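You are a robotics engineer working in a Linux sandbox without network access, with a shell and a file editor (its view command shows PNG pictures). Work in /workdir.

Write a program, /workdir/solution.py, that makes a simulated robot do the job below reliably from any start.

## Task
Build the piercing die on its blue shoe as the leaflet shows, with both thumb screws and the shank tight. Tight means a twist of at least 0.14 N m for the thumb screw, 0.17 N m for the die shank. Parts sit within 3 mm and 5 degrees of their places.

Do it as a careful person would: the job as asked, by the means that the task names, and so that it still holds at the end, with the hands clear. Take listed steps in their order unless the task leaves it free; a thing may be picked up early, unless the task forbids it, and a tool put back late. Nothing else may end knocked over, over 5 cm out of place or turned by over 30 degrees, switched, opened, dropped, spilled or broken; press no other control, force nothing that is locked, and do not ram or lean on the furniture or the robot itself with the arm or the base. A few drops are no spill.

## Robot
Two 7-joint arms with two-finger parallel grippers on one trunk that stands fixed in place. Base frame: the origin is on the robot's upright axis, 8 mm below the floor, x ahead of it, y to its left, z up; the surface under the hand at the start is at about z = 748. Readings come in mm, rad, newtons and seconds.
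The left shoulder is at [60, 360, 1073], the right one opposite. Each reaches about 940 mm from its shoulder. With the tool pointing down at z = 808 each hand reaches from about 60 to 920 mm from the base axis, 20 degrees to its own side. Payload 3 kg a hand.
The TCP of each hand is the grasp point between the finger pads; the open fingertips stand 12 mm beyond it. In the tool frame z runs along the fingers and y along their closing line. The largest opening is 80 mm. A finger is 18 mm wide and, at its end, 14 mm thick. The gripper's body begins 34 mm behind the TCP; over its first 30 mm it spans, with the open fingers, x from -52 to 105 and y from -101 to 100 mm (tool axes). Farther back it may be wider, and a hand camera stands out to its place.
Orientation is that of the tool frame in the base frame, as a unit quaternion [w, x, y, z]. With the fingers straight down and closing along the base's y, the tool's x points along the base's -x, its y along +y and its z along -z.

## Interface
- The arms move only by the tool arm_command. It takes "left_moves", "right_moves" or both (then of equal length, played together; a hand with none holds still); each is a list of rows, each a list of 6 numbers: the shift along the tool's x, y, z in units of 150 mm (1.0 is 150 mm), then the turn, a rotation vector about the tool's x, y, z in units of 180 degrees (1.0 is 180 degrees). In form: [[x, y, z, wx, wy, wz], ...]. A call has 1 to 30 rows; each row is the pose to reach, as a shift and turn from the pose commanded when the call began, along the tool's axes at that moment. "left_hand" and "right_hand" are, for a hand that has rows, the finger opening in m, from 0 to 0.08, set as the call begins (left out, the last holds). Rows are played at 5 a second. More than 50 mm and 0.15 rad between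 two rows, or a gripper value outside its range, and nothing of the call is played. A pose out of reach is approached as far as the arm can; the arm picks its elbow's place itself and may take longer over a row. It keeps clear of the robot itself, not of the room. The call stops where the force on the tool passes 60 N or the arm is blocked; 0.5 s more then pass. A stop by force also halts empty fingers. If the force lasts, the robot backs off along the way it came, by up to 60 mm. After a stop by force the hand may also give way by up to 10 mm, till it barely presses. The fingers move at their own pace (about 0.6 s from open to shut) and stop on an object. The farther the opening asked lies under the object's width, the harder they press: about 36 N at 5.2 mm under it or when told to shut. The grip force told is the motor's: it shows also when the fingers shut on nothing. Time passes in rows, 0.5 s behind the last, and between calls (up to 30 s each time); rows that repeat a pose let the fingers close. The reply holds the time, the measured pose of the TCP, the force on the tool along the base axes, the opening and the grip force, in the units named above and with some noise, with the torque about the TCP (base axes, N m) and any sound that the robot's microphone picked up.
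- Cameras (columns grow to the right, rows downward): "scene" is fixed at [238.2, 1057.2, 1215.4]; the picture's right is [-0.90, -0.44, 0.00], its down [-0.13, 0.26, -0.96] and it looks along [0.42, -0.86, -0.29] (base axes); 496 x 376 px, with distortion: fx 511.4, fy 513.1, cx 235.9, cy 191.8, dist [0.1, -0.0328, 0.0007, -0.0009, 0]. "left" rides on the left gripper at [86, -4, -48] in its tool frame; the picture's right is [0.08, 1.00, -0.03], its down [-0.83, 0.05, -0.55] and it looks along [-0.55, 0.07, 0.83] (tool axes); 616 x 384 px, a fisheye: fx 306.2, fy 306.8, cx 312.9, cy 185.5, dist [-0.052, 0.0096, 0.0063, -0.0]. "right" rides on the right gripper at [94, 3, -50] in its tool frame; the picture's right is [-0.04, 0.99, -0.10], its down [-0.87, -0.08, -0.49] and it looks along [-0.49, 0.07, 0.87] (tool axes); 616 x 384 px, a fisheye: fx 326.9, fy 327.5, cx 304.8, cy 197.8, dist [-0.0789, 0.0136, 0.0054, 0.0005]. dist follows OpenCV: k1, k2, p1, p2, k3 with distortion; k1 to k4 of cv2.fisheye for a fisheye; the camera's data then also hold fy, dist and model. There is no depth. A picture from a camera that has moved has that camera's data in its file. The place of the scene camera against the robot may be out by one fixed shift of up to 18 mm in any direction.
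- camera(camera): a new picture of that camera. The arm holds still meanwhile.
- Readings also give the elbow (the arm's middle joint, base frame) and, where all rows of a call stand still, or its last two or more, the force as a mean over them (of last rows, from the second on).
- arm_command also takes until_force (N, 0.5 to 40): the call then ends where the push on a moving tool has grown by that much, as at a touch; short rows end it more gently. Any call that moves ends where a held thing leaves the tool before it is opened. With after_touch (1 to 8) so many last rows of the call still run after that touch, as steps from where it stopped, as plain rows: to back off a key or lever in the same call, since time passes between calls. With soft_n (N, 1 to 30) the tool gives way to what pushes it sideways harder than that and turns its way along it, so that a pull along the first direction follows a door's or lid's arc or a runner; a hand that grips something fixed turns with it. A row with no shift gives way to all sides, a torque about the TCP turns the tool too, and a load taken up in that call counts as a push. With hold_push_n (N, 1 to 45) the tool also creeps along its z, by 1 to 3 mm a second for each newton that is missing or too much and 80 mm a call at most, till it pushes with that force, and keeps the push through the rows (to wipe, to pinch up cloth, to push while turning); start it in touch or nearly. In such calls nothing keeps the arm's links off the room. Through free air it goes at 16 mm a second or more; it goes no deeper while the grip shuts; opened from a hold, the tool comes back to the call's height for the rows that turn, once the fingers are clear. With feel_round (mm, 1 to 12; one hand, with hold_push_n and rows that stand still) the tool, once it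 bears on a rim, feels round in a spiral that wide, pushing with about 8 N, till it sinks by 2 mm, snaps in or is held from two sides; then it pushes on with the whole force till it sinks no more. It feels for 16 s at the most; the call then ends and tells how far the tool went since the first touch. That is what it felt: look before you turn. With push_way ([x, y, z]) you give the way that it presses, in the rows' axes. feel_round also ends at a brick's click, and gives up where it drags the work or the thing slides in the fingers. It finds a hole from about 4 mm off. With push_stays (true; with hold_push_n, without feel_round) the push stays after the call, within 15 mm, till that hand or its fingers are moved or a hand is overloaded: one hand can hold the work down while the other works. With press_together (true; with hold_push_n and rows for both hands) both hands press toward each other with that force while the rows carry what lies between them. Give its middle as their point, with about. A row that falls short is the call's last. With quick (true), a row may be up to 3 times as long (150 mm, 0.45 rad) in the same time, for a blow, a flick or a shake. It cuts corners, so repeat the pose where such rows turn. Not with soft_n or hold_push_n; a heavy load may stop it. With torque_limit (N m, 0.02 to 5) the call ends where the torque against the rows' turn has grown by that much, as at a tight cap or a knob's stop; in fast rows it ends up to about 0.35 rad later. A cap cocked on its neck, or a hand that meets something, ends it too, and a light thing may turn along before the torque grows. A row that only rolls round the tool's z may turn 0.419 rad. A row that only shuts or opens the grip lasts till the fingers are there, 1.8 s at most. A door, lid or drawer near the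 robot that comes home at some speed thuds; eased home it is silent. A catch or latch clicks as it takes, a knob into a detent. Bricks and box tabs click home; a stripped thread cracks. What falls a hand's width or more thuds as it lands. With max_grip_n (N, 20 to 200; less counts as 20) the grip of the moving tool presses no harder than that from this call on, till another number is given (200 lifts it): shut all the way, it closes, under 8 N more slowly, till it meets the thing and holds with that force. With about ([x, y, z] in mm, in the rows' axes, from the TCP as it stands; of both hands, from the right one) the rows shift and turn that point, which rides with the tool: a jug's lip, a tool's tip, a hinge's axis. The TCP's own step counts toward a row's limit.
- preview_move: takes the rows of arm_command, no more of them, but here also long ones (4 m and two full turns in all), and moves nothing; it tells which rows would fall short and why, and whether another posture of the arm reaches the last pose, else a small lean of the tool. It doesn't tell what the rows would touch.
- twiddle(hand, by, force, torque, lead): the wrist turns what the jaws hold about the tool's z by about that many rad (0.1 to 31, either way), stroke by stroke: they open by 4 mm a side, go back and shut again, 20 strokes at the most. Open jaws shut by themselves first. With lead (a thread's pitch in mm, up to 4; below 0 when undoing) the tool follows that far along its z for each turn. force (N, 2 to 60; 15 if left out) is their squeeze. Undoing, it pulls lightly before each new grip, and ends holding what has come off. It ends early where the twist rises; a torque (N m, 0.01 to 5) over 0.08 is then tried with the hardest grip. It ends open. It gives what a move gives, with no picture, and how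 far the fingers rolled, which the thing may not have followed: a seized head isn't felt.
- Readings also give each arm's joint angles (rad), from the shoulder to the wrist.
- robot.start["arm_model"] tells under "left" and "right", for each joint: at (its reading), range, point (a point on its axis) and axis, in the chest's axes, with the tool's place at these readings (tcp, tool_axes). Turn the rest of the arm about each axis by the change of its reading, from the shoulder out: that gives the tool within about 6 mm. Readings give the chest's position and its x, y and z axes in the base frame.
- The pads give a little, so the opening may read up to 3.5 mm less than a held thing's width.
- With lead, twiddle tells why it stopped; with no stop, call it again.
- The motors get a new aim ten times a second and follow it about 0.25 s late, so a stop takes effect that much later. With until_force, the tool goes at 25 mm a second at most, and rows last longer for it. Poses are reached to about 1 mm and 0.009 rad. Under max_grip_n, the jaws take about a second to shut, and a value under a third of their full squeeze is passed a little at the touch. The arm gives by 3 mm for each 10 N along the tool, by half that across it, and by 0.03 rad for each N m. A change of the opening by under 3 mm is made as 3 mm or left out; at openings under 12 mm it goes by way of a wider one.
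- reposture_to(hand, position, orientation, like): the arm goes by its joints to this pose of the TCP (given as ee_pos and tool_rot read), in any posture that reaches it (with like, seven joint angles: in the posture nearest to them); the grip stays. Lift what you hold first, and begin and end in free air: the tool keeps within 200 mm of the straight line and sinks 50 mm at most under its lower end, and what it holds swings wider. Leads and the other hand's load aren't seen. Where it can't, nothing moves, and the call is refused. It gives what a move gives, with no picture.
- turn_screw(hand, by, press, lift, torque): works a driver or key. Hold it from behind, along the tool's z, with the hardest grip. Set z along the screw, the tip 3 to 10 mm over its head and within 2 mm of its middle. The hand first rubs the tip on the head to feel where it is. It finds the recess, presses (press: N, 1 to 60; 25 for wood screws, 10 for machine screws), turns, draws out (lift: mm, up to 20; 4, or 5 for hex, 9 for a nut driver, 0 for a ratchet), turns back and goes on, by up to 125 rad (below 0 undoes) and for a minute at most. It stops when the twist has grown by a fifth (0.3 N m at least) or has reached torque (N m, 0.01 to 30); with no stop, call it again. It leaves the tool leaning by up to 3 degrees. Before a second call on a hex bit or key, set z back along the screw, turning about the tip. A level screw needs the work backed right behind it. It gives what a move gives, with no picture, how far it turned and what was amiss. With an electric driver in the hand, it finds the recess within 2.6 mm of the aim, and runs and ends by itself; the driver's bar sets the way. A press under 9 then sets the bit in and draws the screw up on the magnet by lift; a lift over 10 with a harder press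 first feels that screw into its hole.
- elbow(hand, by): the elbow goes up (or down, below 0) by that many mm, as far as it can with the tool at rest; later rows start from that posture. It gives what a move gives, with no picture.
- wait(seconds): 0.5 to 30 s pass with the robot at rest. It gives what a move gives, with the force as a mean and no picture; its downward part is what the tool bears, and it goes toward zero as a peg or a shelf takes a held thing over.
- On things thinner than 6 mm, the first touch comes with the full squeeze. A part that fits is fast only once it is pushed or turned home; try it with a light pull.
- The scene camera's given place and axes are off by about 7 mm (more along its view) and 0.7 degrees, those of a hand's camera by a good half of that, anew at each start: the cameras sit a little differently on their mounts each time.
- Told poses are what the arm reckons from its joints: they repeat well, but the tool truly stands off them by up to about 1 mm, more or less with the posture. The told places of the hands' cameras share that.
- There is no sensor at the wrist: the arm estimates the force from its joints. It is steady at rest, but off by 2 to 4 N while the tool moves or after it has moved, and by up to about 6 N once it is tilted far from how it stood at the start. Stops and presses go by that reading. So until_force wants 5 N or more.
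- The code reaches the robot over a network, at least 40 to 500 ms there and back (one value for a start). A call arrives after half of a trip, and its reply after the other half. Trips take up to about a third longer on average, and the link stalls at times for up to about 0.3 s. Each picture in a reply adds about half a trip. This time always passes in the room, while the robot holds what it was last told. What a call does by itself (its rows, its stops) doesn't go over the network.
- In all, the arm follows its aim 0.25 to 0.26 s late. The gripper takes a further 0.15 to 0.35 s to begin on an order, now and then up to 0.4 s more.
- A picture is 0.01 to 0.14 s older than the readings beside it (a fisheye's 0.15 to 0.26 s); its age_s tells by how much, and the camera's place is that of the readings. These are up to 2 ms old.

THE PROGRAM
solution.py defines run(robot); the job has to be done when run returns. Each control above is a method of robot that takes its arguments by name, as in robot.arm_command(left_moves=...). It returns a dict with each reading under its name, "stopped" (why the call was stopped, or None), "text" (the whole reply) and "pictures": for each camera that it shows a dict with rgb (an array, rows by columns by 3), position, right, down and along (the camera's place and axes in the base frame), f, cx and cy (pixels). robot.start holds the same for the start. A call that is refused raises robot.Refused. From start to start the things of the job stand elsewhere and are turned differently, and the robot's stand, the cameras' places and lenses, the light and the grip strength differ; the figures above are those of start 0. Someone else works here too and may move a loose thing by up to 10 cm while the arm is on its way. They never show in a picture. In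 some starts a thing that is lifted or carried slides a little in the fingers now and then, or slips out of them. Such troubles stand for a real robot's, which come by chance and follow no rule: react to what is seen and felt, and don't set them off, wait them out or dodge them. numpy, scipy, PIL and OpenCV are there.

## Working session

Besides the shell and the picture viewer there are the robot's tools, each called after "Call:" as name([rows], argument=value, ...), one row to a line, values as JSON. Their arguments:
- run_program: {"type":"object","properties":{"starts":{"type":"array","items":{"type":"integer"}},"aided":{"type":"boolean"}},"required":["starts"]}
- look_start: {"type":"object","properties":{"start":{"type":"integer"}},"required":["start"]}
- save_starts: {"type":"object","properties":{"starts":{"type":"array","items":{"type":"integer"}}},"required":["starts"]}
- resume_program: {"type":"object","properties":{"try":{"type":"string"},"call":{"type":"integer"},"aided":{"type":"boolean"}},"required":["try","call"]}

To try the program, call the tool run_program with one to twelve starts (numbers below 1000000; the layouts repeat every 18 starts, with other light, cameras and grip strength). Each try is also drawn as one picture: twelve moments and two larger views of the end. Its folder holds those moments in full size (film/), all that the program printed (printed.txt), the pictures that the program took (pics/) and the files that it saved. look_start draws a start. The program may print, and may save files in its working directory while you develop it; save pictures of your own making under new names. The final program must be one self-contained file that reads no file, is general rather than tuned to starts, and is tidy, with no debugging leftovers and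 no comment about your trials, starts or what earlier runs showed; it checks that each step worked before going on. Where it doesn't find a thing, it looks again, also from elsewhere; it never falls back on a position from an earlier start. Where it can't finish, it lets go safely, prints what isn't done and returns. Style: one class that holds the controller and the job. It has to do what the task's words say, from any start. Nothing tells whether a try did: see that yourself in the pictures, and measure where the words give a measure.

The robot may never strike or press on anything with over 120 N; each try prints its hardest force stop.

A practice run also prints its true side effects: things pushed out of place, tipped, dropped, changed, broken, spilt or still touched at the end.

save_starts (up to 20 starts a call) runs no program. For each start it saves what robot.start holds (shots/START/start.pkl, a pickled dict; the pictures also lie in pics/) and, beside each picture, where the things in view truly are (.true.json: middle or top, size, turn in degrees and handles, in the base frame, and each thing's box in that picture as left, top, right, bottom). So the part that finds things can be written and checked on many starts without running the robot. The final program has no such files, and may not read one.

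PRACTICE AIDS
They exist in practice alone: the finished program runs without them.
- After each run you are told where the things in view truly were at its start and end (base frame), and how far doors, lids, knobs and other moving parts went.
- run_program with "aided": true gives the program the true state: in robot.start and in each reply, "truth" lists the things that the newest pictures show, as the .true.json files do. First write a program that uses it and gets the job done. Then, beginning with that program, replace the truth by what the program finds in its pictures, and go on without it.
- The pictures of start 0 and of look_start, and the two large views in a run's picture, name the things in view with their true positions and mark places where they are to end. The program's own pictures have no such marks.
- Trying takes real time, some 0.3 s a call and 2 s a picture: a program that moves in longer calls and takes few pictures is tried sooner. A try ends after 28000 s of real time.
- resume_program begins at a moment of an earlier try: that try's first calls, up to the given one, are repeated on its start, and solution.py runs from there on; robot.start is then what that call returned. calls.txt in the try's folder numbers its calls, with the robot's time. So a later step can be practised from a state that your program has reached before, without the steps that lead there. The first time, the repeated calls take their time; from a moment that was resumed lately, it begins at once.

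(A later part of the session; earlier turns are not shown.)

```bash
cd /workdir; cat dev/p4_arm.py
```

```text
class Failure(Exception):
    """A step that did not work."""


class DieBuilder:
    """Drives the two arms and does the job."""

    def __init__(self, robot):
        self.robot = robot
        self.reading = robot.start
        chest = np.array(robot.start['chest position'])
        self.shoulder = {h: chest + robot.start['arm_model'][h]['point'][0] for h in HANDS}
        self.aim = {h: self.tool(h) for h in HANDS}         # the commanded pose, as far as known
        self.aim_age = {h: 1 for h in HANDS}
        self.held = {h: None for h in HANDS}
        self.parked = set()
        self.unreached = {h: [] for h in HANDS}
        self.correction = {h: None for h in HANDS}
        self.latest = {h: self.view_of(robot.start, h, None) for h in HANDS}
        self.seats = [Record(kind=kind, place=place, base=base, top=top, meet=meet, short=short, part=None, proud=None)
                      for kind, places, base, top, meet, short in STEPS for place in places]
        self.parts = [Record(kind=seat.kind, pose=None, floor=None, ground=None, last=None, missed=False,
                             seat=None, grip=None, width=None) for seat in self.seats]
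        self.shoe, self.block, self.leaflet = (Record(kind=kind, pose=None) for kind in ('shoe', 'block', 'leaflet'))
        self.things = [self.shoe, self.block, self.leaflet, *self.parts]
        self.bench = None                                   # the corners of its outline
        self.level, self.scale = BENCH_LEVEL, 0.96          # first guesses; the survey measures both

    # ------------------------------------------------------------------------ readings

    def tool(self, hand):
        w, x, y, z = self.reading[hand + '_tool_rot']
        return frame(Rotation.from_quat([x, y, z, w]).as_matrix(), self.reading[hand + '_ee_pos'])

    def gap(self, hand):
        return self.reading[hand + '_finger_gap']

    def force(self, hand):
        return np.array(self.reading[hand + '_contact_force'])

    def joints(self, hand):
        return np.array(self.reading[hand + '_joint angles'])

    def winding(self, hand):
        """How far the joints that turn an arm about its own length are from their middles."""
        return np.abs(self.joints(hand)[[0, 2, 4]]).max()

    def view_of(self, reply, hand, green):
        return make_view(reply['pictures'][hand], hand, self.tool(hand), self.gap(hand), self.correction[hand], green)

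    def picture(self, hand):
        self.latest[hand] = self.view_of(self.robot.camera(camera=hand), hand, self.latest[hand].green)
        self.notice_moves(self.latest[hand])
        return self.latest[hand]

    # ------------------------------------------------------------------------ reach and room

    def wrist(self, hand, tools, toward=None):
        """Where the wrist lies when it is turned toward the shoulder or a given way, and the way to it."""
        axis = tools[..., :3, 2]
        flange = tools[..., :3, 3] - 207 * axis
        toward = self.shoulder[hand] - flange if toward is None else toward
        way = unit(toward - axis * np.sum(toward * axis, -1, keepdims=True))
        return flange + 88 * way, way

    def forearm(self, hand, tools):
        """The way from the wrist to the raised elbow."""
        arm = self.shoulder[hand] - self.wrist(hand, tools)[0]
        cos = np.minimum((norm(arm) ** 2 + FOREARM ** 2 - UPPER_ARM ** 2) / (2 * norm(arm) * FOREARM), 1)[..., None]
        return cos * unit(arm) + np.sqrt(1 - cos ** 2) * unit(UP - unit(arm) * unit(arm)[..., 2:])

    def stretch(self, hand, tools):
        return norm(self.wrist(hand, tools)[0] - self.shoulder[hand])

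    def twist(self, hand, tools):
        """The last joint's angle from the middle of its range, anticlockwise from above."""
        way = self.wrist(hand, tools)[1]
        angle = np.arctan2(np.sum(way * tools[..., :3, 1], -1), np.sum(way * tools[..., :3, 0], -1))
        return wrap(angle + SIDE[hand] * np.pi / 4)

    def bend(self, hand, tools):
        """How far the hand is bent up from the line of the forearm."""
        outward = unit((self.wrist(hand, tools)[0] - self.shoulder[hand]) * (1, 1, 0))
        of_hand, of_forearm = (np.arctan2(np.sum(way * outward, -1), -way[..., 2])
                               for way in (tools[..., :3, 2], -self.forearm(hand, tools)))
        return of_hand - of_forearm

    def strain(self, hand, tools):
        """A cost that grows toward the limits of an arm and is infinite beyond them."""
        stretch, twist, bend = self.stretch(hand, tools), np.abs(self.twist(hand, tools)), self.bend(hand, tools)
        cost = (ramp(stretch, FULL_STRETCH - 25, FULL_STRETCH) ** 2 + ramp(bend, 0.15, 0.33)
                + 0.5 * ramp(twist, 1.9, 2.65) + 0.03 * twist)
        for pose in self.unreached[hand]:
            alike = (norm(tools[..., :3, 3] - pose[:3, 3]) < 100) & (norm(tools[..., :3, 0] - pose[:3, 0]) < 0.5)
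            cost = cost + 3 * alike
        return np.where((stretch < FULL_STRETCH) & (twist < 2.65) & (bend < 0.33), cost, np.inf)

    def obstacles(self, without=(), also=()):
        rows = [(0, 0, 0, 0, 0, 0, 0), *also]
        for thing in self.things:
            if thing.pose is not None and not any(thing is other for other in (*without, *self.held.values())):
                rows += prisms(thing.kind, thing.pose, self.scale)
        return np.array(rows)

    def safe_height(self):
        """A height above all that may be there without being known; what has fallen may lie on other things."""
        def top(part):
            shape = SHAPES[part.kind]
            if part.last is None:
                return self.level + shape.length
            return shape.length + max(thing.pose[2, 3] + 15 * (not shape.round) for thing in self.bearers([part]))

        return max([self.level + 20, *map(top, self.lost_parts())]) + 15

    def bearers(self, parts):
        """What parts can come to rest on: any of them on a slab, and a slab also on pins and posts."""
        flat = not all(SHAPES[part.kind].round for part in parts)
        return [thing for thing in (self.shoe, self.block, *self.parts)
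                if thing.pose is not None and (flat or not SHAPES[thing.kind].round)]

    def load_points(self, hand):
        part = self.held[hand]
        return placed(part.grip, np.vstack(solids(part.kind, self.scale))) if part else np.zeros((0, 3))

    def arm_balls(self, hand, tool, points):
        """The hand's points and the forearm, at both likely places of the wrist, as centres and radii."""
        forearm = self.forearm(hand, tool)
        centres = [placed(tool, [*points, -140 * UP, -200 * UP])]
        for wrist, way in (self.wrist(hand, tool), self.wrist(hand, tool, forearm + 0.2 * UP)):
            centres.append(wrist + FOREARM_BALLS[:, :2] @ (forearm, SIDE[hand] * np.cross(way, tool[:3, 2])))
        return np.vstack(centres), np.r_[np.zeros(len(points)), 58, 55, np.tile(FOREARM_BALLS[:, 2], 2)]

    def clearance(self, hand, tool, points, obstacles):
        centres, radii = self.arm_balls(hand, tool, points)
        ahead = (centres - tool[:3, 3]) @ tool[:3, 2]
        under_arm = (centres[:, 2] - radii)[radii > 0].min() - 25
        near = obstacles[plan_distance(tool[:3, 3], obstacles) < np.where(obstacles[:, 6] > under_arm, 450, 150)]
        flat = plan_distance(centres, np.vstack([obstacles[:1], near]))
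        above = centres[:, 2, None] - np.r_[0, near[:, 6]]
        apart = np.hypot(np.maximum(flat, 0), np.maximum(above, 0)) + np.minimum(np.maximum(flat, above), 0)
        apart += np.clip(4 * above, 0, 6) * (ahead > 0)[:, None]        # fingertips may pass low
        over_bench = centres[:, 2] - radii - self.level + 50 * (ahead > -8)
        return min((apart - radii[:, None]).min(), over_bench.min())

    def crowding(self, hand, tool, points, obstacles):
        room = self.clearance(hand, tool, points, obstacles)
        return 1.5 * (1 - ramp(room, 1, 9)) ** 2 if room > 1 else np.inf

    def choose_pose(self, hands, tools, gap, costs=0., onward=0., without=(), also=()):
        """The hand and the one of some poses that is the easiest to reach and has room."""
        obstacles, body, options = self.obstacles(without, also), hand_points(gap), []
        for hand in hands:
            turn = np.abs(self.twist(hand, tools) - self.twist(hand, self.aim[hand]))
            strain = np.maximum(self.strain(hand, tools), self.strain(hand, shifted(tools, onward)))
            effort = costs + strain + 0.05 * turn + 0.4 * (hand in self.parked)
            i, cost = self.cheapest(effort, lambda i: self.crowding(hand, tools[i], body, obstacles))
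            options.append((cost, hand, i))
        _, hand, i = min(options)
        if i is None:
            raise Failure(f'no hand gets to {tools[0, :3, 3].round()}')
        return hand, tools[i]

    def cheapest(self, costs, surcharge):
        """The index with the lowest cost plus surcharge(index), and that sum; few are worked out."""
        best, lowest = None, np.inf
        for i in np.argsort(costs)[:1500]:
            if costs[i] >= lowest:
                break
            total = costs[i] + surcharge(i)
            if total < lowest:
                best, lowest = i, total
        return best, lowest

    # ------------------------------------------------------------------------ moving

    def rows(self, hand, poses):
        steps = np.linalg.inv(self.aim[hand]) @ np.array(poses)
        return np.c_[steps[:, :3, 3] / 150, rotvec(steps[:, :3, :3]) / np.pi]

    def play(self, hand, poses, **options):
        """Sends poses of the tool as rows; False where the arm stopped early."""
        for first in range(0, len(poses), 30):
            some, start = poses[first:first + 30], self.aim[hand]
            self.reading = self.robot.arm_command(**{hand + '_moves': self.rows(hand, some).tolist()}, **options)
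            self.track_aim(hand, start, some[-1], options)
            self.check_hold(hand)
            if 'leant on' in self.reading['text']:
                self.unreached[hand].append(some[-1])
            if self.reading['stopped'] or 'out of reach' in self.reading['text']:
                return False
        return True

    def check_hold(self, hand):
        part = self.held[hand]
        if part is not None and self.gap(hand) < max(part.width - 6, 2):
            self.held[hand], part.pose, part.last = None, None, self.tool(hand)[:3, 3]
            raise Failure(f'the {part.kind} slipped out of the fingers')

    def track_aim(self, hand, start, end, options):
        """Rows count from the commanded pose, which the replies do not give: keep up with it."""
        tool, text = self.tool(hand), self.reading['text']
        yielding = 'hold_push_n' in options or 'soft_n' in options
        if "row's line" in text and not yielding:
            way = unit(end[:3, 3] - start[:3, 3])
            self.aim[hand] = shifted(end, way * ((tool[:3, 3] - end[:3, 3]) @ way))
        elif self.reading['stopped'] or 'out of reach' in text or yielding:
            self.aim[hand], self.aim_age[hand] = tool, 1
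        else:
            self.aim[hand] = end

    def blend_aim(self, hand):
        """In free air the tool scatters about the commanded pose, which sharpens its estimate."""
        self.aim_age[hand] = min(self.aim_age[hand] + 1, 8)
        error = np.linalg.inv(self.aim[hand]) @ self.tool(hand)
        gain = 1 if norm(error[:3, 3]) > 3 else 1 / self.aim_age[hand]
        self.aim[hand] = self.aim[hand] @ frame(rotation(gain * rotvec(error[:3, :3])), gain * error[:3, 3])

    def sweep(self, hand, start, end, shares):
        """Poses between two, turning the way that the last joint's range allows."""
        def split(pose):
            axis = np.cross(-UP, pose[:3, 2])
            swing = unit(axis) * np.arctan2(norm(axis), -pose[2, 2])
            return swing, heading(-(rotation(-swing) @ pose[:3, 0]))

        (swing, yaw), (end_swing, end_yaw) = split(start), split(end)
        twist = self.twist(hand, end) - self.twist(hand, start)
        turn = twist + wrap(end_yaw - yaw - twist)
        return [frame(rotation(swing + s * (end_swing - swing)) @ attitude(yaw + s * turn),
                      start[:3, 3] + s * (end[:3, 3] - start[:3, 3])) for s in shares]

    def path(self, hand, start, end, step=45.):
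        """Rows from one pose to another that start and end gently."""
        probe = np.array(self.sweep(hand, start, end, np.linspace(0, 1, 9)))
        turn = 8 * norm(rotvec(probe[:-1, :3, :3].transpose(0, 2, 1) @ probe[1:, :3, :3])).max()
        full = max(norm(end[:3, 3] - start[:3, 3]) / step, turn / 0.14)
        speeds = np.r_[0.5, np.ones(int(np.ceil(full)) - 1), 0.5] if full > 0.3 else np.ones(1)
        return self.sweep(hand, start, end, np.cumsum(speeds) / speeds.sum())

    def route(self, hand, goals, step=45.):
        legs = zip((self.aim[hand], *goals), goals)
        return [pose for start, end in legs for pose in self.path(hand, start, end, step)]

    def in_reach(self, hand, *goals):
        poses = self.route(hand, goals)
        rows = self.rows(hand, poses[::-(len(poses) // 30 + 1)][::-1])
        for before, row in zip(rows, rows[1:]):         # a preview wants turns that run on past 180 degrees
            row[3:] = min((row[3:], row[3:] - 2 * unit(row[3:])), key=lambda turn: norm(turn - before[3:]))
        return 'fall short' not in self.robot.preview_move(**{hand + '_moves': rows.tolist()})['text']

    def move(self, hand, *goals, step=45., rest=0, **options):
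        poses = self.route(hand, goals, step)
        return self.play(hand, poses + poses[-1:] * rest, **options)

    def shift(self, hand, way, **options):
        return self.move(hand, shifted(self.aim[hand], way), **options)

    def go_over(self, hand, goal, rest):
        """Goes up, across and down to a pose, over everything known; False where it falls short."""
        start, obstacles = self.aim[hand], self.obstacles()
        points = np.vstack([hand_points(self.gap(hand)), self.load_points(hand)])
        height = max(start[2, 3], goal[2, 3])
        slant_is_free = True
        for pose in self.sweep(hand, start, goal, np.linspace(0, 1, 3 * len(self.path(hand, start, goal)))):
            centres, radii = self.arm_balls(hand, pose, points)
            beside = plan_distance(centres, obstacles) < radii[:, None] + 18
            floor = np.where(beside, obstacles[:, 6], self.safe_height() - 20).max(1)
            lack = (floor + 15 + radii - centres[:, 2]).max()
            height, slant_is_free = max(height, pose[2, 3] + lack), slant_is_free and lack < -50
        over = [] if slant_is_free else [shifted(pose, UP * (height - pose[2, 3])) for pose in (start, goal)]
        for attempt in range(2 if self.in_reach(hand, *over, goal) else 0):
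            self.parked.discard(hand)
            self.move(hand, *over[attempt:], goal, step=25 if self.held[hand] else 45, rest=rest)
            if self.reading['stopped'] or 'leant on' in self.reading['text'] or norm(self.force(hand)) > 22:
                raise Failure(f'the {hand} arm met something on its way')
            self.blend_aim(hand)
            error = np.linalg.inv(goal) @ self.tool(hand)
            if norm(error[:3, 3]) < 4 and norm(rotvec(error[:3, :3])) < 0.03:
                return True
        self.note('UNREACHED', hand, goal[:3, 3], goal[:3, 2], goal[:3, 0], self.stretch(hand, goal), self.twist(hand, goal), self.joints(hand))
        return False

    def travel(self, hand, goal):
        """The same with the other arm out of the way; an arm that is wound up or stuck starts afresh."""
        self.park(OTHER[hand])
        if self.held[hand] is None and self.winding(hand) > 1.8:
            self.park(hand)
        arrived = self.go_over(hand, goal, 3)
        if not arrived and hand not in self.parked:
            self.park(hand)
            arrived = self.go_over(hand, goal, 3)
        if not arrived:
            self.unreached[hand].append(goal)
        return arrived

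    def reach(self, hand, goal):
        if not self.travel(hand, goal):
            raise Failure(f'the {hand} arm does not reach {goal[:3, 3].round()}')

    def park(self, hand):
        """Takes an arm out of the way and into a plain posture."""
        if hand not in self.parked:
            home = self.shoulder[hand] + (350, 210 * SIDE[hand], -50)
            if not self.go_over(hand, frame(DOWN, home), 0) or self.winding(hand) > 0.9:
                self.note('REPOSTURE', hand, self.joints(hand))
                self.shift(hand, (home - self.aim[hand][:3, 3]) * UP, step=25)
                self.reading = self.robot.reposture_to(hand=hand, position=home.tolist(), orientation=[0, 0, 1, 0],
                                                       like=list(self.robot.start[hand + '_joint angles']))
                self.aim[hand], self.aim_age[hand] = self.tool(hand), 1
            self.parked.add(hand)

    def settle(self, hand, point, target, tolerance=0.5):
        """Brings a point of the tool gently to a target, with nudges that take out the arm's scatter."""
        for gain in (1, 0.6, 0.5, 0.5):
            error = target - placed(self.tool(hand), point)
            self.note('  stage', -error, self.force(hand))
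            if norm(error[:2]) < tolerance and abs(error[2]) < 0.6:
                break
            if not self.shift(hand, gain * error, step=12, rest=1, until_force=10):
                return False
        return True

    def press_way(self, hand, inward=0.):
        """Downward in the tool's axes. A loaded arm creeps outward, so a firm push is aimed inward."""
        toward = unit((self.shoulder[hand] - self.aim[hand][:3, 3]) * (1, 1, 0))
        return (self.aim[hand][:3, :3].T @ unit(inward * toward - UP)).tolist()

    def lower(self, hand, depth):
        """Goes down by depth at most; True where it touched something."""
        return not self.shift(hand, -depth * UP, step=3, until_force=7)

    def bear_down(self, hand, force):
        """Loads a touching tool by the arm's own give, so that it sinks only a little if it slips off."""
        for _ in range(4):
            self.shift(hand, (self.force(hand)[2] - force) * ARM_GIVE * UP, step=1.5)
            self.note('  bear', self.force(hand), self.tool(hand)[:3, 3])

    def press(self, hand, force, poses=None, **options):
        way = self.press_way(hand, 0 if options else 0.15)
        self.play(hand, poses or [self.aim[hand]] * 7, hold_push_n=force, push_way=way, **options)

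    def wring(self, hand, force, point, angles):
        """Presses while turning to and fro about a point of the tool, as far as there is room."""
        pivot = frame(pos=placed(self.aim[hand], point))
        body, obstacles = hand_points(self.gap(hand)), self.obstacles()

        def turned_by(angle):
            return pivot @ frame(spin(angle)) @ np.linalg.inv(pivot) @ self.aim[hand]

        def has_room(angle):
            return min(self.clearance(hand, turned_by(a), body, obstacles) for a in (angle, -angle)) > 1

        angle = next(filter(has_room, angles), angles[-1])
        self.press(hand, force, [turned_by(angle * np.sin(np.pi * row / 6)) for row in (0, *range(13), 0)])

    def set_gap(self, hand, gap):
        self.play(hand, [self.aim[hand]], **{hand + '_hand': float(np.clip(gap, 0, 80)) / 1000})
```

```bash
cd /workdir; cat dev/p6_survey.py
```

```text
    # ------------------------------------------------------------------------ survey

    def overview(self, aside=0.):
        """Eight pictures of the bench from high above."""
        views = []
        for hand in HANDS:
            self.set_gap(hand, 80)
            for x, y in ((560, 390), (670, 370), (670, 80), (560, 100)):
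                place = (x, (y + aside) * SIDE[hand], self.level + 280)
                self.travel(hand, frame(attitude(0, -0.1), place))
                views.append(self.picture(hand))
        return views

    def find_fixtures(self, views, levels):
        """Finds the bench, the leaflet, the shoe and the block, trying some levels of the bench."""
        def search(plan, kind, half_turn):
            yaws = np.radians(np.arange(-half_turn, half_turn, 3) - 90)
            return (matches(plan, stencil(kind, 0, self.scale), yaws, 1) or [(0, 0, 0, 0)])[0]

        plans = [plan_view(views, *WORK_AREA, level, 2.5) for level in levels]
        plan = max(plans, key=lambda plan: search(plan, 'shoe', 90)[0])
        self.level = plan.grid[0, 0, 2]
        green = (plan.layer('bench', (0,)) > 0.7) & (plan.grid[..., 0] < 880)    # farther back, gaps do not show
        green = cv2.morphologyEx(np.uint8(green), cv2.MORPH_OPEN, np.ones((7, 7)))
        patches = cv2.connectedComponents(green)[1]
        front = plan.grid[patches == np.bincount(patches.ravel(), green.ravel()).argmax()][:, :2]
        self.bench = cv2.convexHull(np.float32([*front, *(front + (240, 0))]))[:, 0]
        for thing, half_turn in ((self.leaflet, 45), (self.shoe, 90), (self.block, 180)):
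            score, x, y, yaw = search(plan, thing.kind, half_turn)
            self.note('fixture', thing.kind, score, x, y, np.degrees(yaw).round(), self.level)
            if not score:
                raise Failure(f'the {thing.kind} is not found')
            thing.pose = frame(spin(yaw), (x, y, self.level))
            if thing is not self.leaflet:
                thing.pose = resting_pose(thing.kind, 0, self.scale, x, y, self.level, yaw)

    def inland(self, points):
        """How far points lie inside the edge of the bench."""
        inward = unit(np.roll(self.bench, -1, 0) - self.bench)[:, ::-1] * (-1, 1)
        return reduce(np.minimum, ((points[..., :2] - corner) @ way for corner, way in zip(self.bench, inward)))

    def best_views(self, views, pose, count=3):
        def merit(view):
            ray = view.camera[:3, 3] - pose[:3, 3]
            free = sample(view.free, project(view, pose[:3, 3] + circle(25, 8))[None]).mean()
            return free ** 2 * ray[2] / norm(ray) ** 2

        return sorted(views, key=merit)[-count:]

    def fit_resting(self, views, kind, pose, floor=0., windows=(4, 2, 1), level=True):
        """Fits a thing that rests level or askew. Long lying parts have vague edges, so their colour counts too."""
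        spread = (3, 3, 0.7, 0, 0, 0.06, 0) if level else (3, 3, 3, 0.1, 0.1, 0.06, 0)
        axes = frame(pos=placed(pose, -SHAPES[kind].length / 2 * UP))
        result = fit(views, kind, pose, self.scale, axes, spread, windows, floor)
        near = min(norm(view.camera[:3, 3] - axes[:3, 3]) for view in views) < 300
        if near and SHAPES[kind].plain and SHAPES[kind].length > 30 and abs(pose[2, 2]) < 0.7:
            shown = [np.prod(coverage(view, kind, result.pose, self.scale)) for view in views]
            result.support, result.supports = max(result.support, min(shown)), np.maximum(result.supports, shown)
        return result

    def fit_upright(self, views, kind, pose, floor, reach):
        """Fits a part that stands in a hole or on its pins, up to reach higher than a pose."""
        poses = [shifted(pose, height * UP) for height in range(0, reach, 3)]
        return max((fit(views, kind, pose, self.scale, pose, (0.7, 0.7, 1.5, 0, 0, 0.01, 0), (2, 1, 0.6), floor - 1)
                    for pose in poses), key=lambda result: result.support)

    def slot_pose(self, slot, kind):
        return self.block.pose @ frame(pos=np.r_[slot, SHAPES[kind].length - SLOT_DEPTH] * self.scale)

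    def find_rack_parts(self, views):
        """The posts, dowels and punches in the block; the punches are the darker pins."""
        def brightness(slot):
            pose = self.slot_pose(slot, 'punch')
            points = placed(pose, np.vstack([circle(3, 6, z) for z in (-1, -4, -10)]))
            return np.mean([sample(view.colours['light'], project(view, points)[None])
                            for view in self.best_views(views, pose, 2)])

        self.block.pose = self.fit_resting(self.best_views(views, self.block.pose), 'block', self.block.pose).pose
        pins = sorted(PIN_SLOTS, key=brightness)
        self.note('pins', np.array([brightness(slot) for slot in pins]))
        for kind, slots in (('post', SLOTS['post']), ('punch', pins[:2]), ('dowel', pins[2:])):
            for part, slot in zip(self.loose_parts(kind), slots):
                part.pose, part.floor, part.ground = self.slot_pose(slot, kind), self.block.pose[2, 3], ['wood']

    def loose_parts(self, *kinds):
        return [part for part in self.parts if part.seat is None and (not kinds or part.kind in kinds)]

    def lost_parts(self):
        return [part for part in self.parts if part.pose is None]

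    def resting_fit(self, views, kind, tilt, x, y, floor, yaw):
        """The best fit of a part that rests near a place: flat, tipped on its thin end or propped on other things."""
        lying = tilt == np.pi / 2
        tilts = {tilt, tipped_tilt(kind) if lying else tilt}
        poses = [resting_pose(kind, t, self.scale, x, y, floor, yaw) for t in tilts]
        result = max((self.fit_resting(views, kind, pose) for pose in poses), key=lambda result: result.support)
        result.floor, obstacles = floor, self.obstacles()
        if any(part.last is not None for part in self.lost_parts()) and (lying or not SHAPES[kind].round):
            pose = propped(kind, result.pose, self.scale, self.level, obstacles[obstacles[:, 6] < floor + 45])
            askew = self.fit_resting(views, kind, pose, windows=(6, 4, 2, 1), level=False)
            if askew.support > result.support + 0.15:
                askew.floor = floor + placed(askew.pose - result.pose, -SHAPES[kind].length / 2 * UP)[2]
                return askew
        return result

    def on_surface(self, views, surface, kind, count):
        """Poses in which a part may rest on the free places of a surface, each with its merit."""
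        views, plan, found = self.bare(views, surface.floor, surface.ground), surface.plan, []
        allowed = self.inland(plan.grid) > 3
        for prism in self.obstacles():
            allowed &= prism[6] < surface.floor + 2 or plan_distance(plan.grid, [prism])[..., 0] > 3
        if surface.thing:
            outside = plan_distance(plan.grid, prisms(surface.thing.kind, surface.thing.pose, self.scale)).min(-1)
            allowed &= outside < (2 if SHAPES[kind].round else SHAPES[kind].size[0] / 2)
        for tilt in resting_tilts(kind):
            yaws = range(0, 180, 3) if not SHAPES[kind].round else range(0, 360, 6) if tilt == np.pi / 2 else [0]
            for score, x, y, yaw in matches(plan, stencil(kind, tilt, self.scale), np.radians(yaws), count, allowed):
                best = self.best_views(views, resting_pose(kind, tilt, self.scale, x, y, surface.floor, yaw), 2)
                result = self.resting_fit(best, kind, tilt, x, y, surface.floor, yaw)
                alone = max(coverage(view, kind, result.pose, self.scale)[1] for view in best)
                shown = ramp(max(edges.share for edges in result.edges), 0.3, 0.7)
                merit = score ** 0.3 * alone * shown * ramp(result.support, 0.25, 1) * (1 - tilt / 10)
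                found.append(Record(merit=merit, kind=kind, pose=result.pose, floor=result.floor, ground=surface.ground,
                                    seat=None))
                self.note('cand', kind, round(tilt), score, result.support, x, y, result.floor - self.level, alone, shown, merit)
        return found

    def in_holes(self, views, kind):
        """The same for a part that has dropped into a slot of the block or onto one of its seats."""
        places = [(self.slot_pose(slot, kind), self.block, None) for slot in SLOTS.get(kind, ())]
        places += [(self.seat_pose(seat), self.base_of(seat), seat) for seat in self.open_seats() if seat.kind == kind]
        found = []
        for pose, base, seat in places:
            floor, ground = base.pose[2, 3], [SHAPES[base.kind].colour]
            best = self.bare(self.best_views(views, pose, 2), pose[2, 3], ground)
            results = [(self.fit_upright(best, kind, pose, floor, 22), seat)]
            for way in circle(0.8, 8) if kind == 'button' else ():      # it can lie cocked in the mouth of its hole
                cocked = tilted(kind, shifted(pose, SHAPES[kind].length / 2 * UP), self.scale, way)
                results.append((self.fit_resting(best, kind, cocked, floor, (3, 1.5, 0.7), level=False), None))
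            for result, seat in results:
                own = max(coverage(view, kind, result.pose, self.scale, floor)[0] for view in best)
                merit = ramp(min(result.supports), 0.45, 0.95) * (SHAPES[kind].colour == 'steel' or ramp(own, 0.3, 0.6))
                found.append(Record(merit=merit, kind=kind, pose=result.pose, floor=floor, ground=ground, seat=seat))
                self.note('cand', kind, 'hole', result.support, result.pose[:3, 3], result.pose[2, 2], own, merit)
        return found

    def find_parts(self, views, surfaces, parts, spare=1, sure=0.25):
        """Searches surfaces for those parts whose place is not known; gives the doubtful candidates."""
        doubtful = []
        for surface in surfaces:
            cell = 2. if surface.area is WORK_AREA else 1.5
            bare = self.bare(views, surface.floor, surface.ground)
            surface.plan = plan_view(bare, *surface.area, surface.floor, cell)
        for kinds in SEARCH_ORDER:
            missing, found = [part for part in parts if part.kind in kinds and part.pose is None], []
            for kind in {part.kind for part in missing}:
                for surface in surfaces:
                    found += self.on_surface(views, surface, kind, len(missing) + spare)
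                if len(surfaces) > 1 and any(part.last is not None for part in missing):
                    found += self.in_holes(views, kind)
            for candidate in sorted(found, key=lambda candidate: -candidate.merit):
                waiting = [part for part in missing if part.kind == candidate.kind and part.pose is None]
                if candidate.merit < sure:
                    doubtful.append(candidate)
                elif waiting and self.is_vacant(candidate):
                    self.adopt(waiting[0], candidate)
        return sorted(doubtful, key=lambda candidate: -candidate.merit)

    def adopt(self, part, candidate):
        vars(part).update(pose=candidate.pose, floor=candidate.floor, ground=candidate.ground, missed=False)
        self.note('found', candidate.kind, candidate.merit, candidate.pose[:3, 3], candidate.pose[2, 2].round(1), round(candidate.floor - self.level), 'IN SEAT' * bool(candidate.seat))
        if candidate.seat:
            self.occupy(candidate.seat, part)
            candidate.seat.proud = candidate.pose[2, 3] - part.pose[2, 3]

    def is_vacant(self, candidate):
        if candidate.seat:
            return candidate.seat.part is None
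        middle = placed(candidate.pose, np.outer((0.2, 0.5), -UP) * SHAPES[candidate.kind].length)
        heights = middle[:, 2:] if abs(candidate.pose[2, 2]) < 0.99 else candidate.floor + 2
        obstacles = self.obstacles()
        return not np.any((plan_distance(middle, obstacles) < 3) & (obstacles[:, 6] > heights))

    def nearer_hand(self, point):
        return min(HANDS, key=lambda hand: norm(self.shoulder[hand] - point))

    def surfaces(self, point, reach):
        """The level places round a point on which the lost parts may rest."""
        found = [Record(area=around(point, reach), floor=self.level, ground=[], thing=None)]
        for thing in self.bearers([part for part in self.lost_parts() if part.last is not None]):
            if norm(thing.pose[:2, 3] - point[:2]) < (100 if SHAPES[thing.kind].round else reach + 60):
                ground = ['blue', 'wood' if SHAPES[thing.kind].round else SHAPES[thing.kind].colour]
                top = thing.pose[:3, 3]
                found.append(Record(area=around(top, 160), floor=top[2], ground=ground, thing=thing))
        return found

    def search_at(self, point, heights=(140, 170, 200, 240, 280)):
        """Looks for the lost parts round a point: on the bench, on top of things and in their holes."""
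        with suppress(Failure):
            views = self.stereo(self.nearer_hand(point), circle(35, 8) + (*point[:2], self.level + 15), heights=heights)
            self.find_parts(views, self.surfaces(point, 170), self.parts, sure=0.3)

    def hiding_places(self):
        """The block, the shoe and points close behind them."""
        return [thing.pose[:3, 3] + reach * way for way in (0, *spin(np.array([0, 1, -1]))[..., 0])
                for thing, reach in ((self.block, 135), (self.shoe, 100))]

    def notice_moves(self, view):
        """Marks the loose slabs in whose place a picture shows the bare bench."""
        for part in self.loose_parts():
            if part.pose is not None and not SHAPES[part.kind].round and part is not self.held[view.hand]:
                pixels = project(view, placed(part.pose, stencil(part.kind, 0, self.scale)[0][2]))[None]
                part.missed |= (sample(view.free, pixels) * sample(view.colours['bench'], pixels)).mean() > 0.5

    def search_bench(self, views, sure):
        """Finds the lost parts in pictures of the whole bench, with a close look where in doubt."""
        whole = Record(area=WORK_AREA, floor=self.level, ground=[], thing=None)
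        visited = [np.zeros(3)]
        for candidate in self.find_parts(views, [whole], self.parts, 3, sure):
            wanted = any(part.kind == candidate.kind for part in self.lost_parts()) and self.is_vacant(candidate)
            if wanted and len(visited) < 9 and norm(np.array(visited) - candidate.pose[:3, 3]).min() > 50:
                visited.append(placed(candidate.pose, -SHAPES[candidate.kind].length / 2 * UP))
                self.note('visit', candidate.kind, candidate.merit, visited[-1])
                self.search_at(visited[-1])

    def likely_poses(self, slab, views):
        """Where pictures show a slab on the bench, near where it was and turned much the same."""
        plan = plan_view(views, *around(slab.pose[:3, 3], 230), self.level)
        yaws = heading(slab.pose[:3, 0]) + np.radians(np.arange(-44, 45, 2))
        return [resting_pose(slab.kind, 0, self.scale, x, y, self.level, yaw)
                for _, x, y, yaw in matches(plan, stencil(slab.kind, 0, self.scale)[:2], yaws, 2)] + [slab.pose]

    def calibrate(self, hand):
        """Looks at the shoe from several sides to learn the camera's mount, the scale and the level."""
        views, sightings, guess = [], [], (self.shoe.pose, self.scale)
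        points = SHAPES['shoe'].holes * (1.15, 1.15, 0)
        while len(views) < 10 and len(sightings) < 6:
            view = self.look(hand, placed(self.shoe.pose, points), heights=(170, 200, 235), unlike=views, room=25)
            views.append(view)
            result = max((fit([view], 'shoe', pose, self.scale, pose, (8, 8, 0, 0.01, 0.01, 0.05, 0.05),
                              (9, 5, 3, 2, 1, 0.5)) for pose in self.likely_poses(self.shoe, [view])),
                         key=lambda result: result.support)
            self.note('sighting', result.support)
            view.colours = view.shades = None       # only its pose and edges are needed from here on
            if result.support > 0.7:
                sightings += result.edges
                self.correction[hand], self.shoe.pose, self.scale = adjust_camera(sightings, *guess)
                self.level = self.shoe.pose[2, 3] - SHAPES['shoe'].length * self.scale
        if len(sightings) < 4:
            raise Failure('the shoe is not seen clearly')
        self.note('calibrated', hand, self.correction[hand][:3], np.degrees(self.correction[hand][3:]), self.shoe.pose[:3, 3], np.degrees(heading(self.shoe.pose[:3, 1])), self.scale, self.level)
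        return sightings

    def feel_level(self, hand, sightings):
        """Touches the shoe, which tells its height better than pictures do, and calibrates to that."""
        _, tool, gap = self.touch_pose(self.shoe, [hand])
        self.reach(hand, shifted(tool, 12 * UP))
        self.set_gap(hand, gap)
        touched = self.lower(hand, 30)
        self.press(hand, 8, [self.aim[hand]] * 4)
        error = self.fingertip_height(self.tool(hand), gap) - self.shoe.pose[2, 3]
        self.withdraw(hand)
        self.note('felt level', hand, error, tool[:3, 2], self.level + error)
        if touched and abs(error) < 7:
            felt = shifted(self.shoe.pose, error * UP)
            self.correction[hand], self.shoe.pose, self.scale = adjust_camera(sightings, felt, self.scale, 0.05)
            self.level = self.shoe.pose[2, 3] - SHAPES['shoe'].length * self.scale
        self.note('calibrated', hand, self.correction[hand][:3], np.degrees(self.correction[hand][3:]), self.shoe.pose[:3, 3], self.scale, self.level, [round(t['foot_top_z'][0], 1) for t in self.robot.truth or [] if 'plate' in t['name']])

    def survey(self):
        """Finds the fixtures, calibrates the cameras on the shoe and finds the parts."""
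        def label_brightness(pose):
            points = placed(pose, LABEL * self.scale)
            return sum(sample(view.colours['light'], project(view, points)[None]).mean()
                       for view in self.best_views(views, pose))

        def review():
            for view in views:
                view.camera = calibrated(view, self.correction[view.hand])
            measured = self.shoe.pose
            self.find_fixtures(views, [self.level])
            self.shoe.pose = measured
            self.find_rack_parts(views)

        views = self.overview()
        self.find_fixtures(views, self.level + np.array([-12, -2, 8]))
        sightings = {hand: self.calibrate(hand) for hand in HANDS[::-1]}
        review()
        for hand in HANDS:
            with suppress(Failure):
                self.feel_level(hand, sightings.pop(hand))
        review()
        self.shoe.pose = max((self.shoe.pose @ turn for turn in symmetries('shoe')), key=label_brightness)
        self.search_bench(views, 0.33)
```

```bash
cd /workdir; cat dev/p9_job.py
```

```text
    # ------------------------------------------------------------------------ fitting parts

    def base_of(self, seat):
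        return next(thing for thing in self.things if thing.kind == seat.base)

    def seat_pose(self, seat, above=0.):
        return self.base_of(seat).pose @ frame(pos=np.r_[seat.place, seat.top + above] * self.scale)

    def goal_of(self, seat):
        return Record(pose=self.seat_pose(seat, seat.short), floor=self.base_of(seat).pose[2, 3])

    def open_seats(self):
        """The empty seats of the leaflet's present step."""
        empty = [seat for seat in self.seats if seat.part is None]
        return [seat for seat in empty if seat.kind == empty[0].kind]

    def occupy(self, seat, part):
        part.seat, seat.part, part.pose = seat, part, self.seat_pose(seat)

    def vacate(self, seat, pose):
        """Counts a seat's part as loose again, at a pose or else as lost."""
        part, base = seat.part, self.base_of(seat)
        part.last, part.pose, part.seat, seat.part = part.pose[:3, 3], pose, None, None
        part.floor, part.ground = base.pose[2, 3], ['blue', SHAPES[base.kind].colour]

    def view_slab(self, hand, slab, like):
        """Looks at a slab of the die, if need be from other sides, and measures it; gives the pictures."""
        views = []
        for _ in range(2):
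            holes = placed(slab.pose, SHAPES[slab.kind].holes * (1.1, 1.1, 0))
            views = self.stereo(hand, holes, (110, 140, 175, 210, 250), like=like, unlike=views)
            if self.measure_slab(slab, views):
                return views
            self.locate(hand, self.shoe)
        raise Failure(f'the {slab.kind} is not seen in its place')

    def measure_slab(self, slab, views, windows=(4, 2, 1, 0.5)):
        """Measures a slab that is about where it is thought to be; False where it is not seen."""
        views = [Record(**{**vars(view), 'free': self.free_part(view, slab.pose[2, 3])}) for view in views]
        sag = self.level + SHAPES['shoe'].length * self.scale - self.shoe.pose[2, 3]
        result = self.fit_resting(views, slab.kind, shifted(slab.pose, sag * UP), 0, windows)
        self.note('slab', slab.kind, result.support, result.pose[:3, 3], result.pose[:3, 3] - slab.pose[:3, 3], np.degrees(heading(result.pose[:3, 1])))
        if result.support > 0.62:
            self.carry_along(slab, result.pose)
        return result.support > 0.62

    def work_in(self, hand, seat, views):
        """Works the held part into or over its seat; False where it does not enter."""
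        part, base = self.held[hand], self.base_of(seat)
        length = SHAPES[part.kind].length * self.scale
        entry = (seat.meet - seat.top) * self.scale + length
        self.carry_over(hand, self.goal_of(seat), entry + 20 - seat.short)
        view, grip = self.picture(hand), part.grip
        self.measure_slab(base, views + [view], (2, 1, 0.5))
        self.measure_grip(hand, view)
        if part.grip is not grip:
            self.carry_over(hand, self.goal_of(seat), entry + 20 - seat.short)
        foot, home = placed(part.grip, -length * UP), self.seat_pose(seat)[:3, 3] - length * UP

        def left_over():
            return placed(self.tool(hand), foot)[2] - home[2]

        self.settle(hand, foot, home + (entry + 3) * UP)
        self.lower(hand, left_over() + 4)
        self.note('touch', part.kind, 'left', left_over(), 'of', entry, placed(self.tool(hand), foot) - home, self.force(hand))
        for force in (12, 20, 30):
            if left_over() > seat.short + force / 10:
                self.wring(hand, force, foot, (0.26, 0.16, 0.06) if SHAPES[part.kind].round else (0.015,))
                self.note('wrung', force, placed(self.tool(hand), foot) - home, self.force(hand))
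            if left_over() > entry - 3 and force < 30:
                self.press(hand, force, feel_round=force / 6)
                self.note('felt', placed(self.tool(hand), foot) - home, self.force(hand))
            if entry - 3 > left_over() > seat.short + 12:
                self.lower(hand, left_over())
        if left_over() < min(entry - 4, seat.short + 8):
            self.carry_along(base, shifted(base.pose, (placed(self.tool(hand), foot) - home) * (1, 1, 0)))
            seat.proud = left_over()
            return True
        self.withdraw(hand)
        return False

    def insert(self, hand, seat, views):
        part = self.held[hand]
        if not self.work_in(hand, seat, views):
            views = self.view_slab(hand, self.base_of(seat), self.aim[hand])
            if not self.work_in(hand, seat, views):
                raise Failure(f'the {part.kind} does not find its seat')
        part.pose = self.seat_pose(seat)
        self.release(hand)
        self.occupy(seat, part)
        self.check_seat(hand, seat)

    def upright_pose(self, point, gap):
        tools = frame(np.array([attitude(yaw) for yaw in np.radians(np.arange(0, 360, 10))]), point)
        return self.choose_pose(HANDS, tools, gap)

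    def press_home(self, seat):
        """Presses a part down with the closed fingertips and feels that it sits at its height."""
        tip, top = FINGERTIP * UP, self.seat_pose(seat)[:3, 3]
        hand, tool = self.upright_pose(top + (FINGERTIP + 3) * UP, 0)
        self.reach(hand, shifted(tool, 25 * UP))
        self.set_gap(hand, 0)
        self.lower(hand, 30)
        for force in (15, 30, 44, 45, 45, 51, 52):
            (self.press if force <= 45 else self.bear_down)(hand, force)
            proud = placed(self.tool(hand), tip)[2] - top[2]
            self.note('pressed', force, proud, self.force(hand))
            if proud < (1.5 if force < 45 else 2.2):
                break
        self.withdraw(hand)
        if proud < -4:
            self.vacate(seat, None)
            raise Failure(f'the {seat.kind} is not felt in its seat')
        if proud > max(6, seat.proud - 1):      # it is jammed, and is best taken out and set in anew
            self.vacate(seat, shifted(seat.part.pose, proud * UP))
        seat.proud = proud
        if proud > 2.5:
            raise Failure(f'the {seat.kind} stands {proud:.0f} mm proud')

    def turn_head(self, hand, seat, **options):
        """Turns a screw's head between the fingers; True where the twist rose."""
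        height = seat.part.pose[2, 3] + 5 - self.tool(hand)[2, 3]
        self.shift(hand, height * UP, until_force=10)
        self.reading = self.robot.twiddle(hand=hand, lead=THREAD_PITCH * self.scale, **options)
        self.aim[hand] = self.tool(hand)
        self.note('tw', options, self.tool(hand)[:3, 3] - seat.part.pose[:3, 3], self.reading['stopped'], self.reading['fingers rolled'], self.reading['strokes'], self.spy_on(hand, seat))
        return any(words in (self.reading['stopped'] or '') for words in ('twist', 'too hard'))

    def tighten(self, seat):
        """Runs a screw down lightly, then tightens it by a short turn, which cannot swing the shoe round."""
        part, gap = seat.part, grip_width(seat.kind, self.scale) + PICK_OPENING
        hand, tool = self.upright_pose(part.pose[:3, 3] + 5 * UP, gap)
        self.view_slab(hand, self.base_of(seat), tool)
        self.reach(hand, frame(tool[:3, :3], part.pose[:3, 3] + 35 * UP))
        self.set_gap(hand, gap)
        self.settle(hand, np.zeros(3), part.pose[:3, 3] + 5 * UP)
        torques = iter(TIGHT[seat.kind] * (1.05 + 0.6 ** np.arange(1, 11)))     # weak fingers slip at the higher ones
        tight = any(self.turn_head(hand, seat, by=31, force=20, torque=0.1)
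                    and self.turn_head(hand, seat, by=0.5, force=60, torque=next(torques)) for _ in range(10))
        self.withdraw(hand)
        if not tight:
            raise Failure(f'the {seat.kind} does not get tight')
        seat.proud = 0
        self.view_slab(hand, self.base_of(seat), tool)
        self.check_seat(hand, seat)
        if seat.proud > 2.5:
            raise Failure(f'the {seat.kind} is tight but stands {seat.proud:.0f} mm proud')

    def seen_proud(self, seat, views):
        """How high pictures show a part over its seat, and how well they show it there."""
        part, floor = seat.part, self.base_of(seat).pose[2, 3]
        views = self.bare(views, part.pose[2, 3], [], [part])
        result = self.fit_upright(views, part.kind, part.pose, floor, seat.short + 10)
        return result.pose[2, 3] - part.pose[2, 3], result.support

    def check_seat(self, hand, seat):
        """Looks whether a part stands in its seat, and how high; it is taken for lost where it does not."""
        part = seat.part
        proud, support = self.seen_proud(seat, [self.picture(hand)])
        if support < 0.65 or proud > max(seat.proud, 0) + 2.5:
            proud, support = self.seen_proud(seat, self.stereo(hand, self.landmarks(part)))
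        self.note('SEATED', part.kind, support, proud, seat.proud, [round(t['foot_top_z'][1] - part.pose[2, 3], 1) for t in self.robot.truth or [] if norm(np.array(t['centre'][:2]) - part.pose[:2, 3]) < 4 and part.kind in t['name']])
        if support < 0.45:
            self.vacate(seat, None)
            raise Failure(f'the {part.kind} is not in its seat')
        seat.proud = max(seat.proud, proud)

    def top_offset(self, hand, seat):
        """How far the part on top of the die stands beside its place over the shoe."""
        part, base = seat.part, self.base_of(seat)
        views = self.stereo(hand, self.outline(base), (140, 175, 210, 250))
        bare = self.bare(views, part.pose[2, 3], [], [part])
        result = max((self.fit_resting(bare, part.kind, shifted(part.pose, way), base.pose[2, 3], (4, 2, 1, 0.5))
                      for way in circle(5, 6)), key=lambda result: result.support)
        self.note('TOP', result.support, (result.pose - part.pose)[:3, 3])
        if result.support > 0.45:
            self.carry_along(part, frame(part.pose[:3, :3], result.pose[:3, 3]))
            if self.measure_slab(self.shoe, views):
                return (result.pose - part.pose)[:3, 3] * (1, 1, 0)
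        self.locate(hand, self.shoe)
        raise Failure(f'the {part.kind} is not seen over the shoe')

    def draw_top(self, seat, offset):
        """Grips that part where it stands and draws it to its place."""
        spot = Record(pose=shifted(seat.part.pose, offset), floor=self.base_of(seat).pose[2, 3] + 8)
        plan = self.plan(seat.part, spot, spot)
        if plan is None:
            raise Failure(f'no hand gets at the {seat.kind}')
        hand, top = plan.hand, placed(np.linalg.inv(plan.pick), spot.pose[:3, 3])
        self.note('DRAW', hand, plan.cost, plan.pick[:3, 2], top)
        self.reach(hand, shifted(plan.pick, 45 * UP))
        self.set_gap(hand, plan.opening)
        if self.settle(hand, top, spot.pose[:3, 3]):
            self.set_gap(hand, 0)
            self.settle(hand, top, seat.part.pose[:3, 3])
            self.set_gap(hand, plan.opening)
        self.withdraw(hand)

    def straighten(self, seat):
        """The posts have play in the shoe; where they lean, the top is drawn back over it."""
        hand = self.nearer_hand(seat.part.pose[:3, 3])
        for tolerance in (1.3, 1.6, 2, 2.4):
            offset = self.top_offset(hand, seat)
            self.note('OFFSET', offset @ self.shoe.pose[:3, :3], self.true_top())
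            if norm(offset) < tolerance:
                return
            self.draw_top(seat, offset)
        raise Failure('the posts keep leaning')

    # ------------------------------------------------------------------------ the job

    def choose_part(self, seat):
        """The handiest part for a seat, and its plan; one that has fallen goes first."""
        def cost(plan):
            return plan.cost if plan else np.inf

        def ease(pose):
            lying = Record(pose=pose, floor=part.floor)
            return cost(self.plan(part, lying, self.goal_of(seat))), cost(self.plan(part, lying, lying))

        parts = self.loose_parts(seat.kind)
        parts = [part for part in parts if part.last is not None and part.floor > self.level + 2] or parts
        for part in parts:
            if SHAPES[part.kind].plain and abs(part.pose[2, 2]) < 0.5:      # either end may be its top
                part.pose = min((part.pose, tilted(part.kind, part.pose, self.scale, (np.pi, 0, 0))), key=ease)
        options = [(part, self.plan(part, part, self.goal_of(seat))) for part in parts]
        return min(options, key=lambda option: cost(option[1]))

    def fill(self, seat):
        """Brings the handiest part of the right kind to a seat, by way of the bench if need be."""
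        goal = self.goal_of(seat)
        for relays in range(4):
            part, plan = self.choose_part(seat)
            stopover = None
            if plan is None or (plan.cost > 3.5 and not relays and not self.in_rack(part)):
                stopover = self.stopover(part, goal)
                self.note('relay?', part.kind, plan and plan.cost, stopover and (stopover.cost, stopover.onward))
            if stopover and (plan is None or stopover.onward < plan.cost - 1):
                self.relay(part, stopover)
            elif plan:
                views = self.view_slab(plan.hand, self.base_of(seat), plan.place)
                self.pick(part, goal, plan)
                return self.insert(plan.hand, seat, views)
            else:
                self.free_up(part)
        raise Failure(f'no grip brings the {seat.kind} to its seat')

    def complete(self, seat):
        if seat.part is None:
            self.fill(seat)
        if seat.kind in TIGHT:
            self.tighten(seat)
        elif seat.proud > 1.2 and seat.kind != 'spring':
            self.press_home(seat)

    def find_lost(self):
        """Searches for the parts whose place is not known: where they were last, then everywhere."""
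        def search(points, **wishes):
            for point in points:
                if self.lost_parts():
                    self.search_at(point, **wishes)

        for part in self.loose_parts():
            if part.missed and part.pose is not None:
                self.note('MISSED', part.kind)
                part.last, part.pose = part.pose[:3, 3], None
        search([part.last for part in self.lost_parts() if part.last is not None], heights=(170, 200, 240, 280))
        for aside in (70, -70, 0):
            if self.lost_parts():
                self.search_bench(self.overview(aside), 0.6)
            search(self.hiding_places() if aside > 0 else ())
        if self.lost_parts():
            raise Failure(f'the {self.lost_parts()[0].kind} is not found')

    def let_go(self):
        """Gets the hands clear of the work and empty."""
        for hand in HANDS:
            if hand not in self.parked:
                self.withdraw(hand)
            if self.held[hand] is not None:
                self.put_aside(hand)

    def attempt(self, step, *arguments, tries=8):
        """Does a step; after a failure it clears the hands, finds what got lost and starts over."""
        for tried in range(tries):
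            try:
                if tried or any(self.held.values()):
                    self.let_go()
                if step != self.survey:
                    self.find_lost()
                return step(*arguments)
            except Exception as failure:
                self.note('FAILURE', failure if isinstance(failure, Failure) else traceback.format_exc())
                if tried == tries - 1:
                    raise
                print(f'At {self.reading["time"]:.0f} s: {failure}; trying again.')

    def run(self):
        done = 0
        try:
            self.attempt(self.survey, tries=3)
            self.checkpoint('survey')
            home = self.shoe.pose
            self.attempt(self.bring_shoe_near)
            for seat in self.seats:
                self.checkpoint(seat.kind)
                if seat.kind == 'post':
                    with suppress(Failure):
                        self.attempt(self.fetch_from_behind, tries=4)
                self.attempt(self.complete, seat)
                done += 1
            self.attempt(self.drag, self.shoe, home, 22, False, tries=2)
            self.attempt(self.straighten, self.seats[-1], tries=3)
            print('The die is built, with both thumb screws and the shank tight.')
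        except Exception as failure:
            left = ', '.join(seat.kind for seat in self.seats[done:]) or 'setting the die back straight'
            print(f'Stopped: {failure}. Not done: {left}.')
            with suppress(Failure, self.robot.Refused):
                self.let_go()
        for hand in HANDS:
            with suppress(Failure, self.robot.Refused):
                self.park(hand)
```

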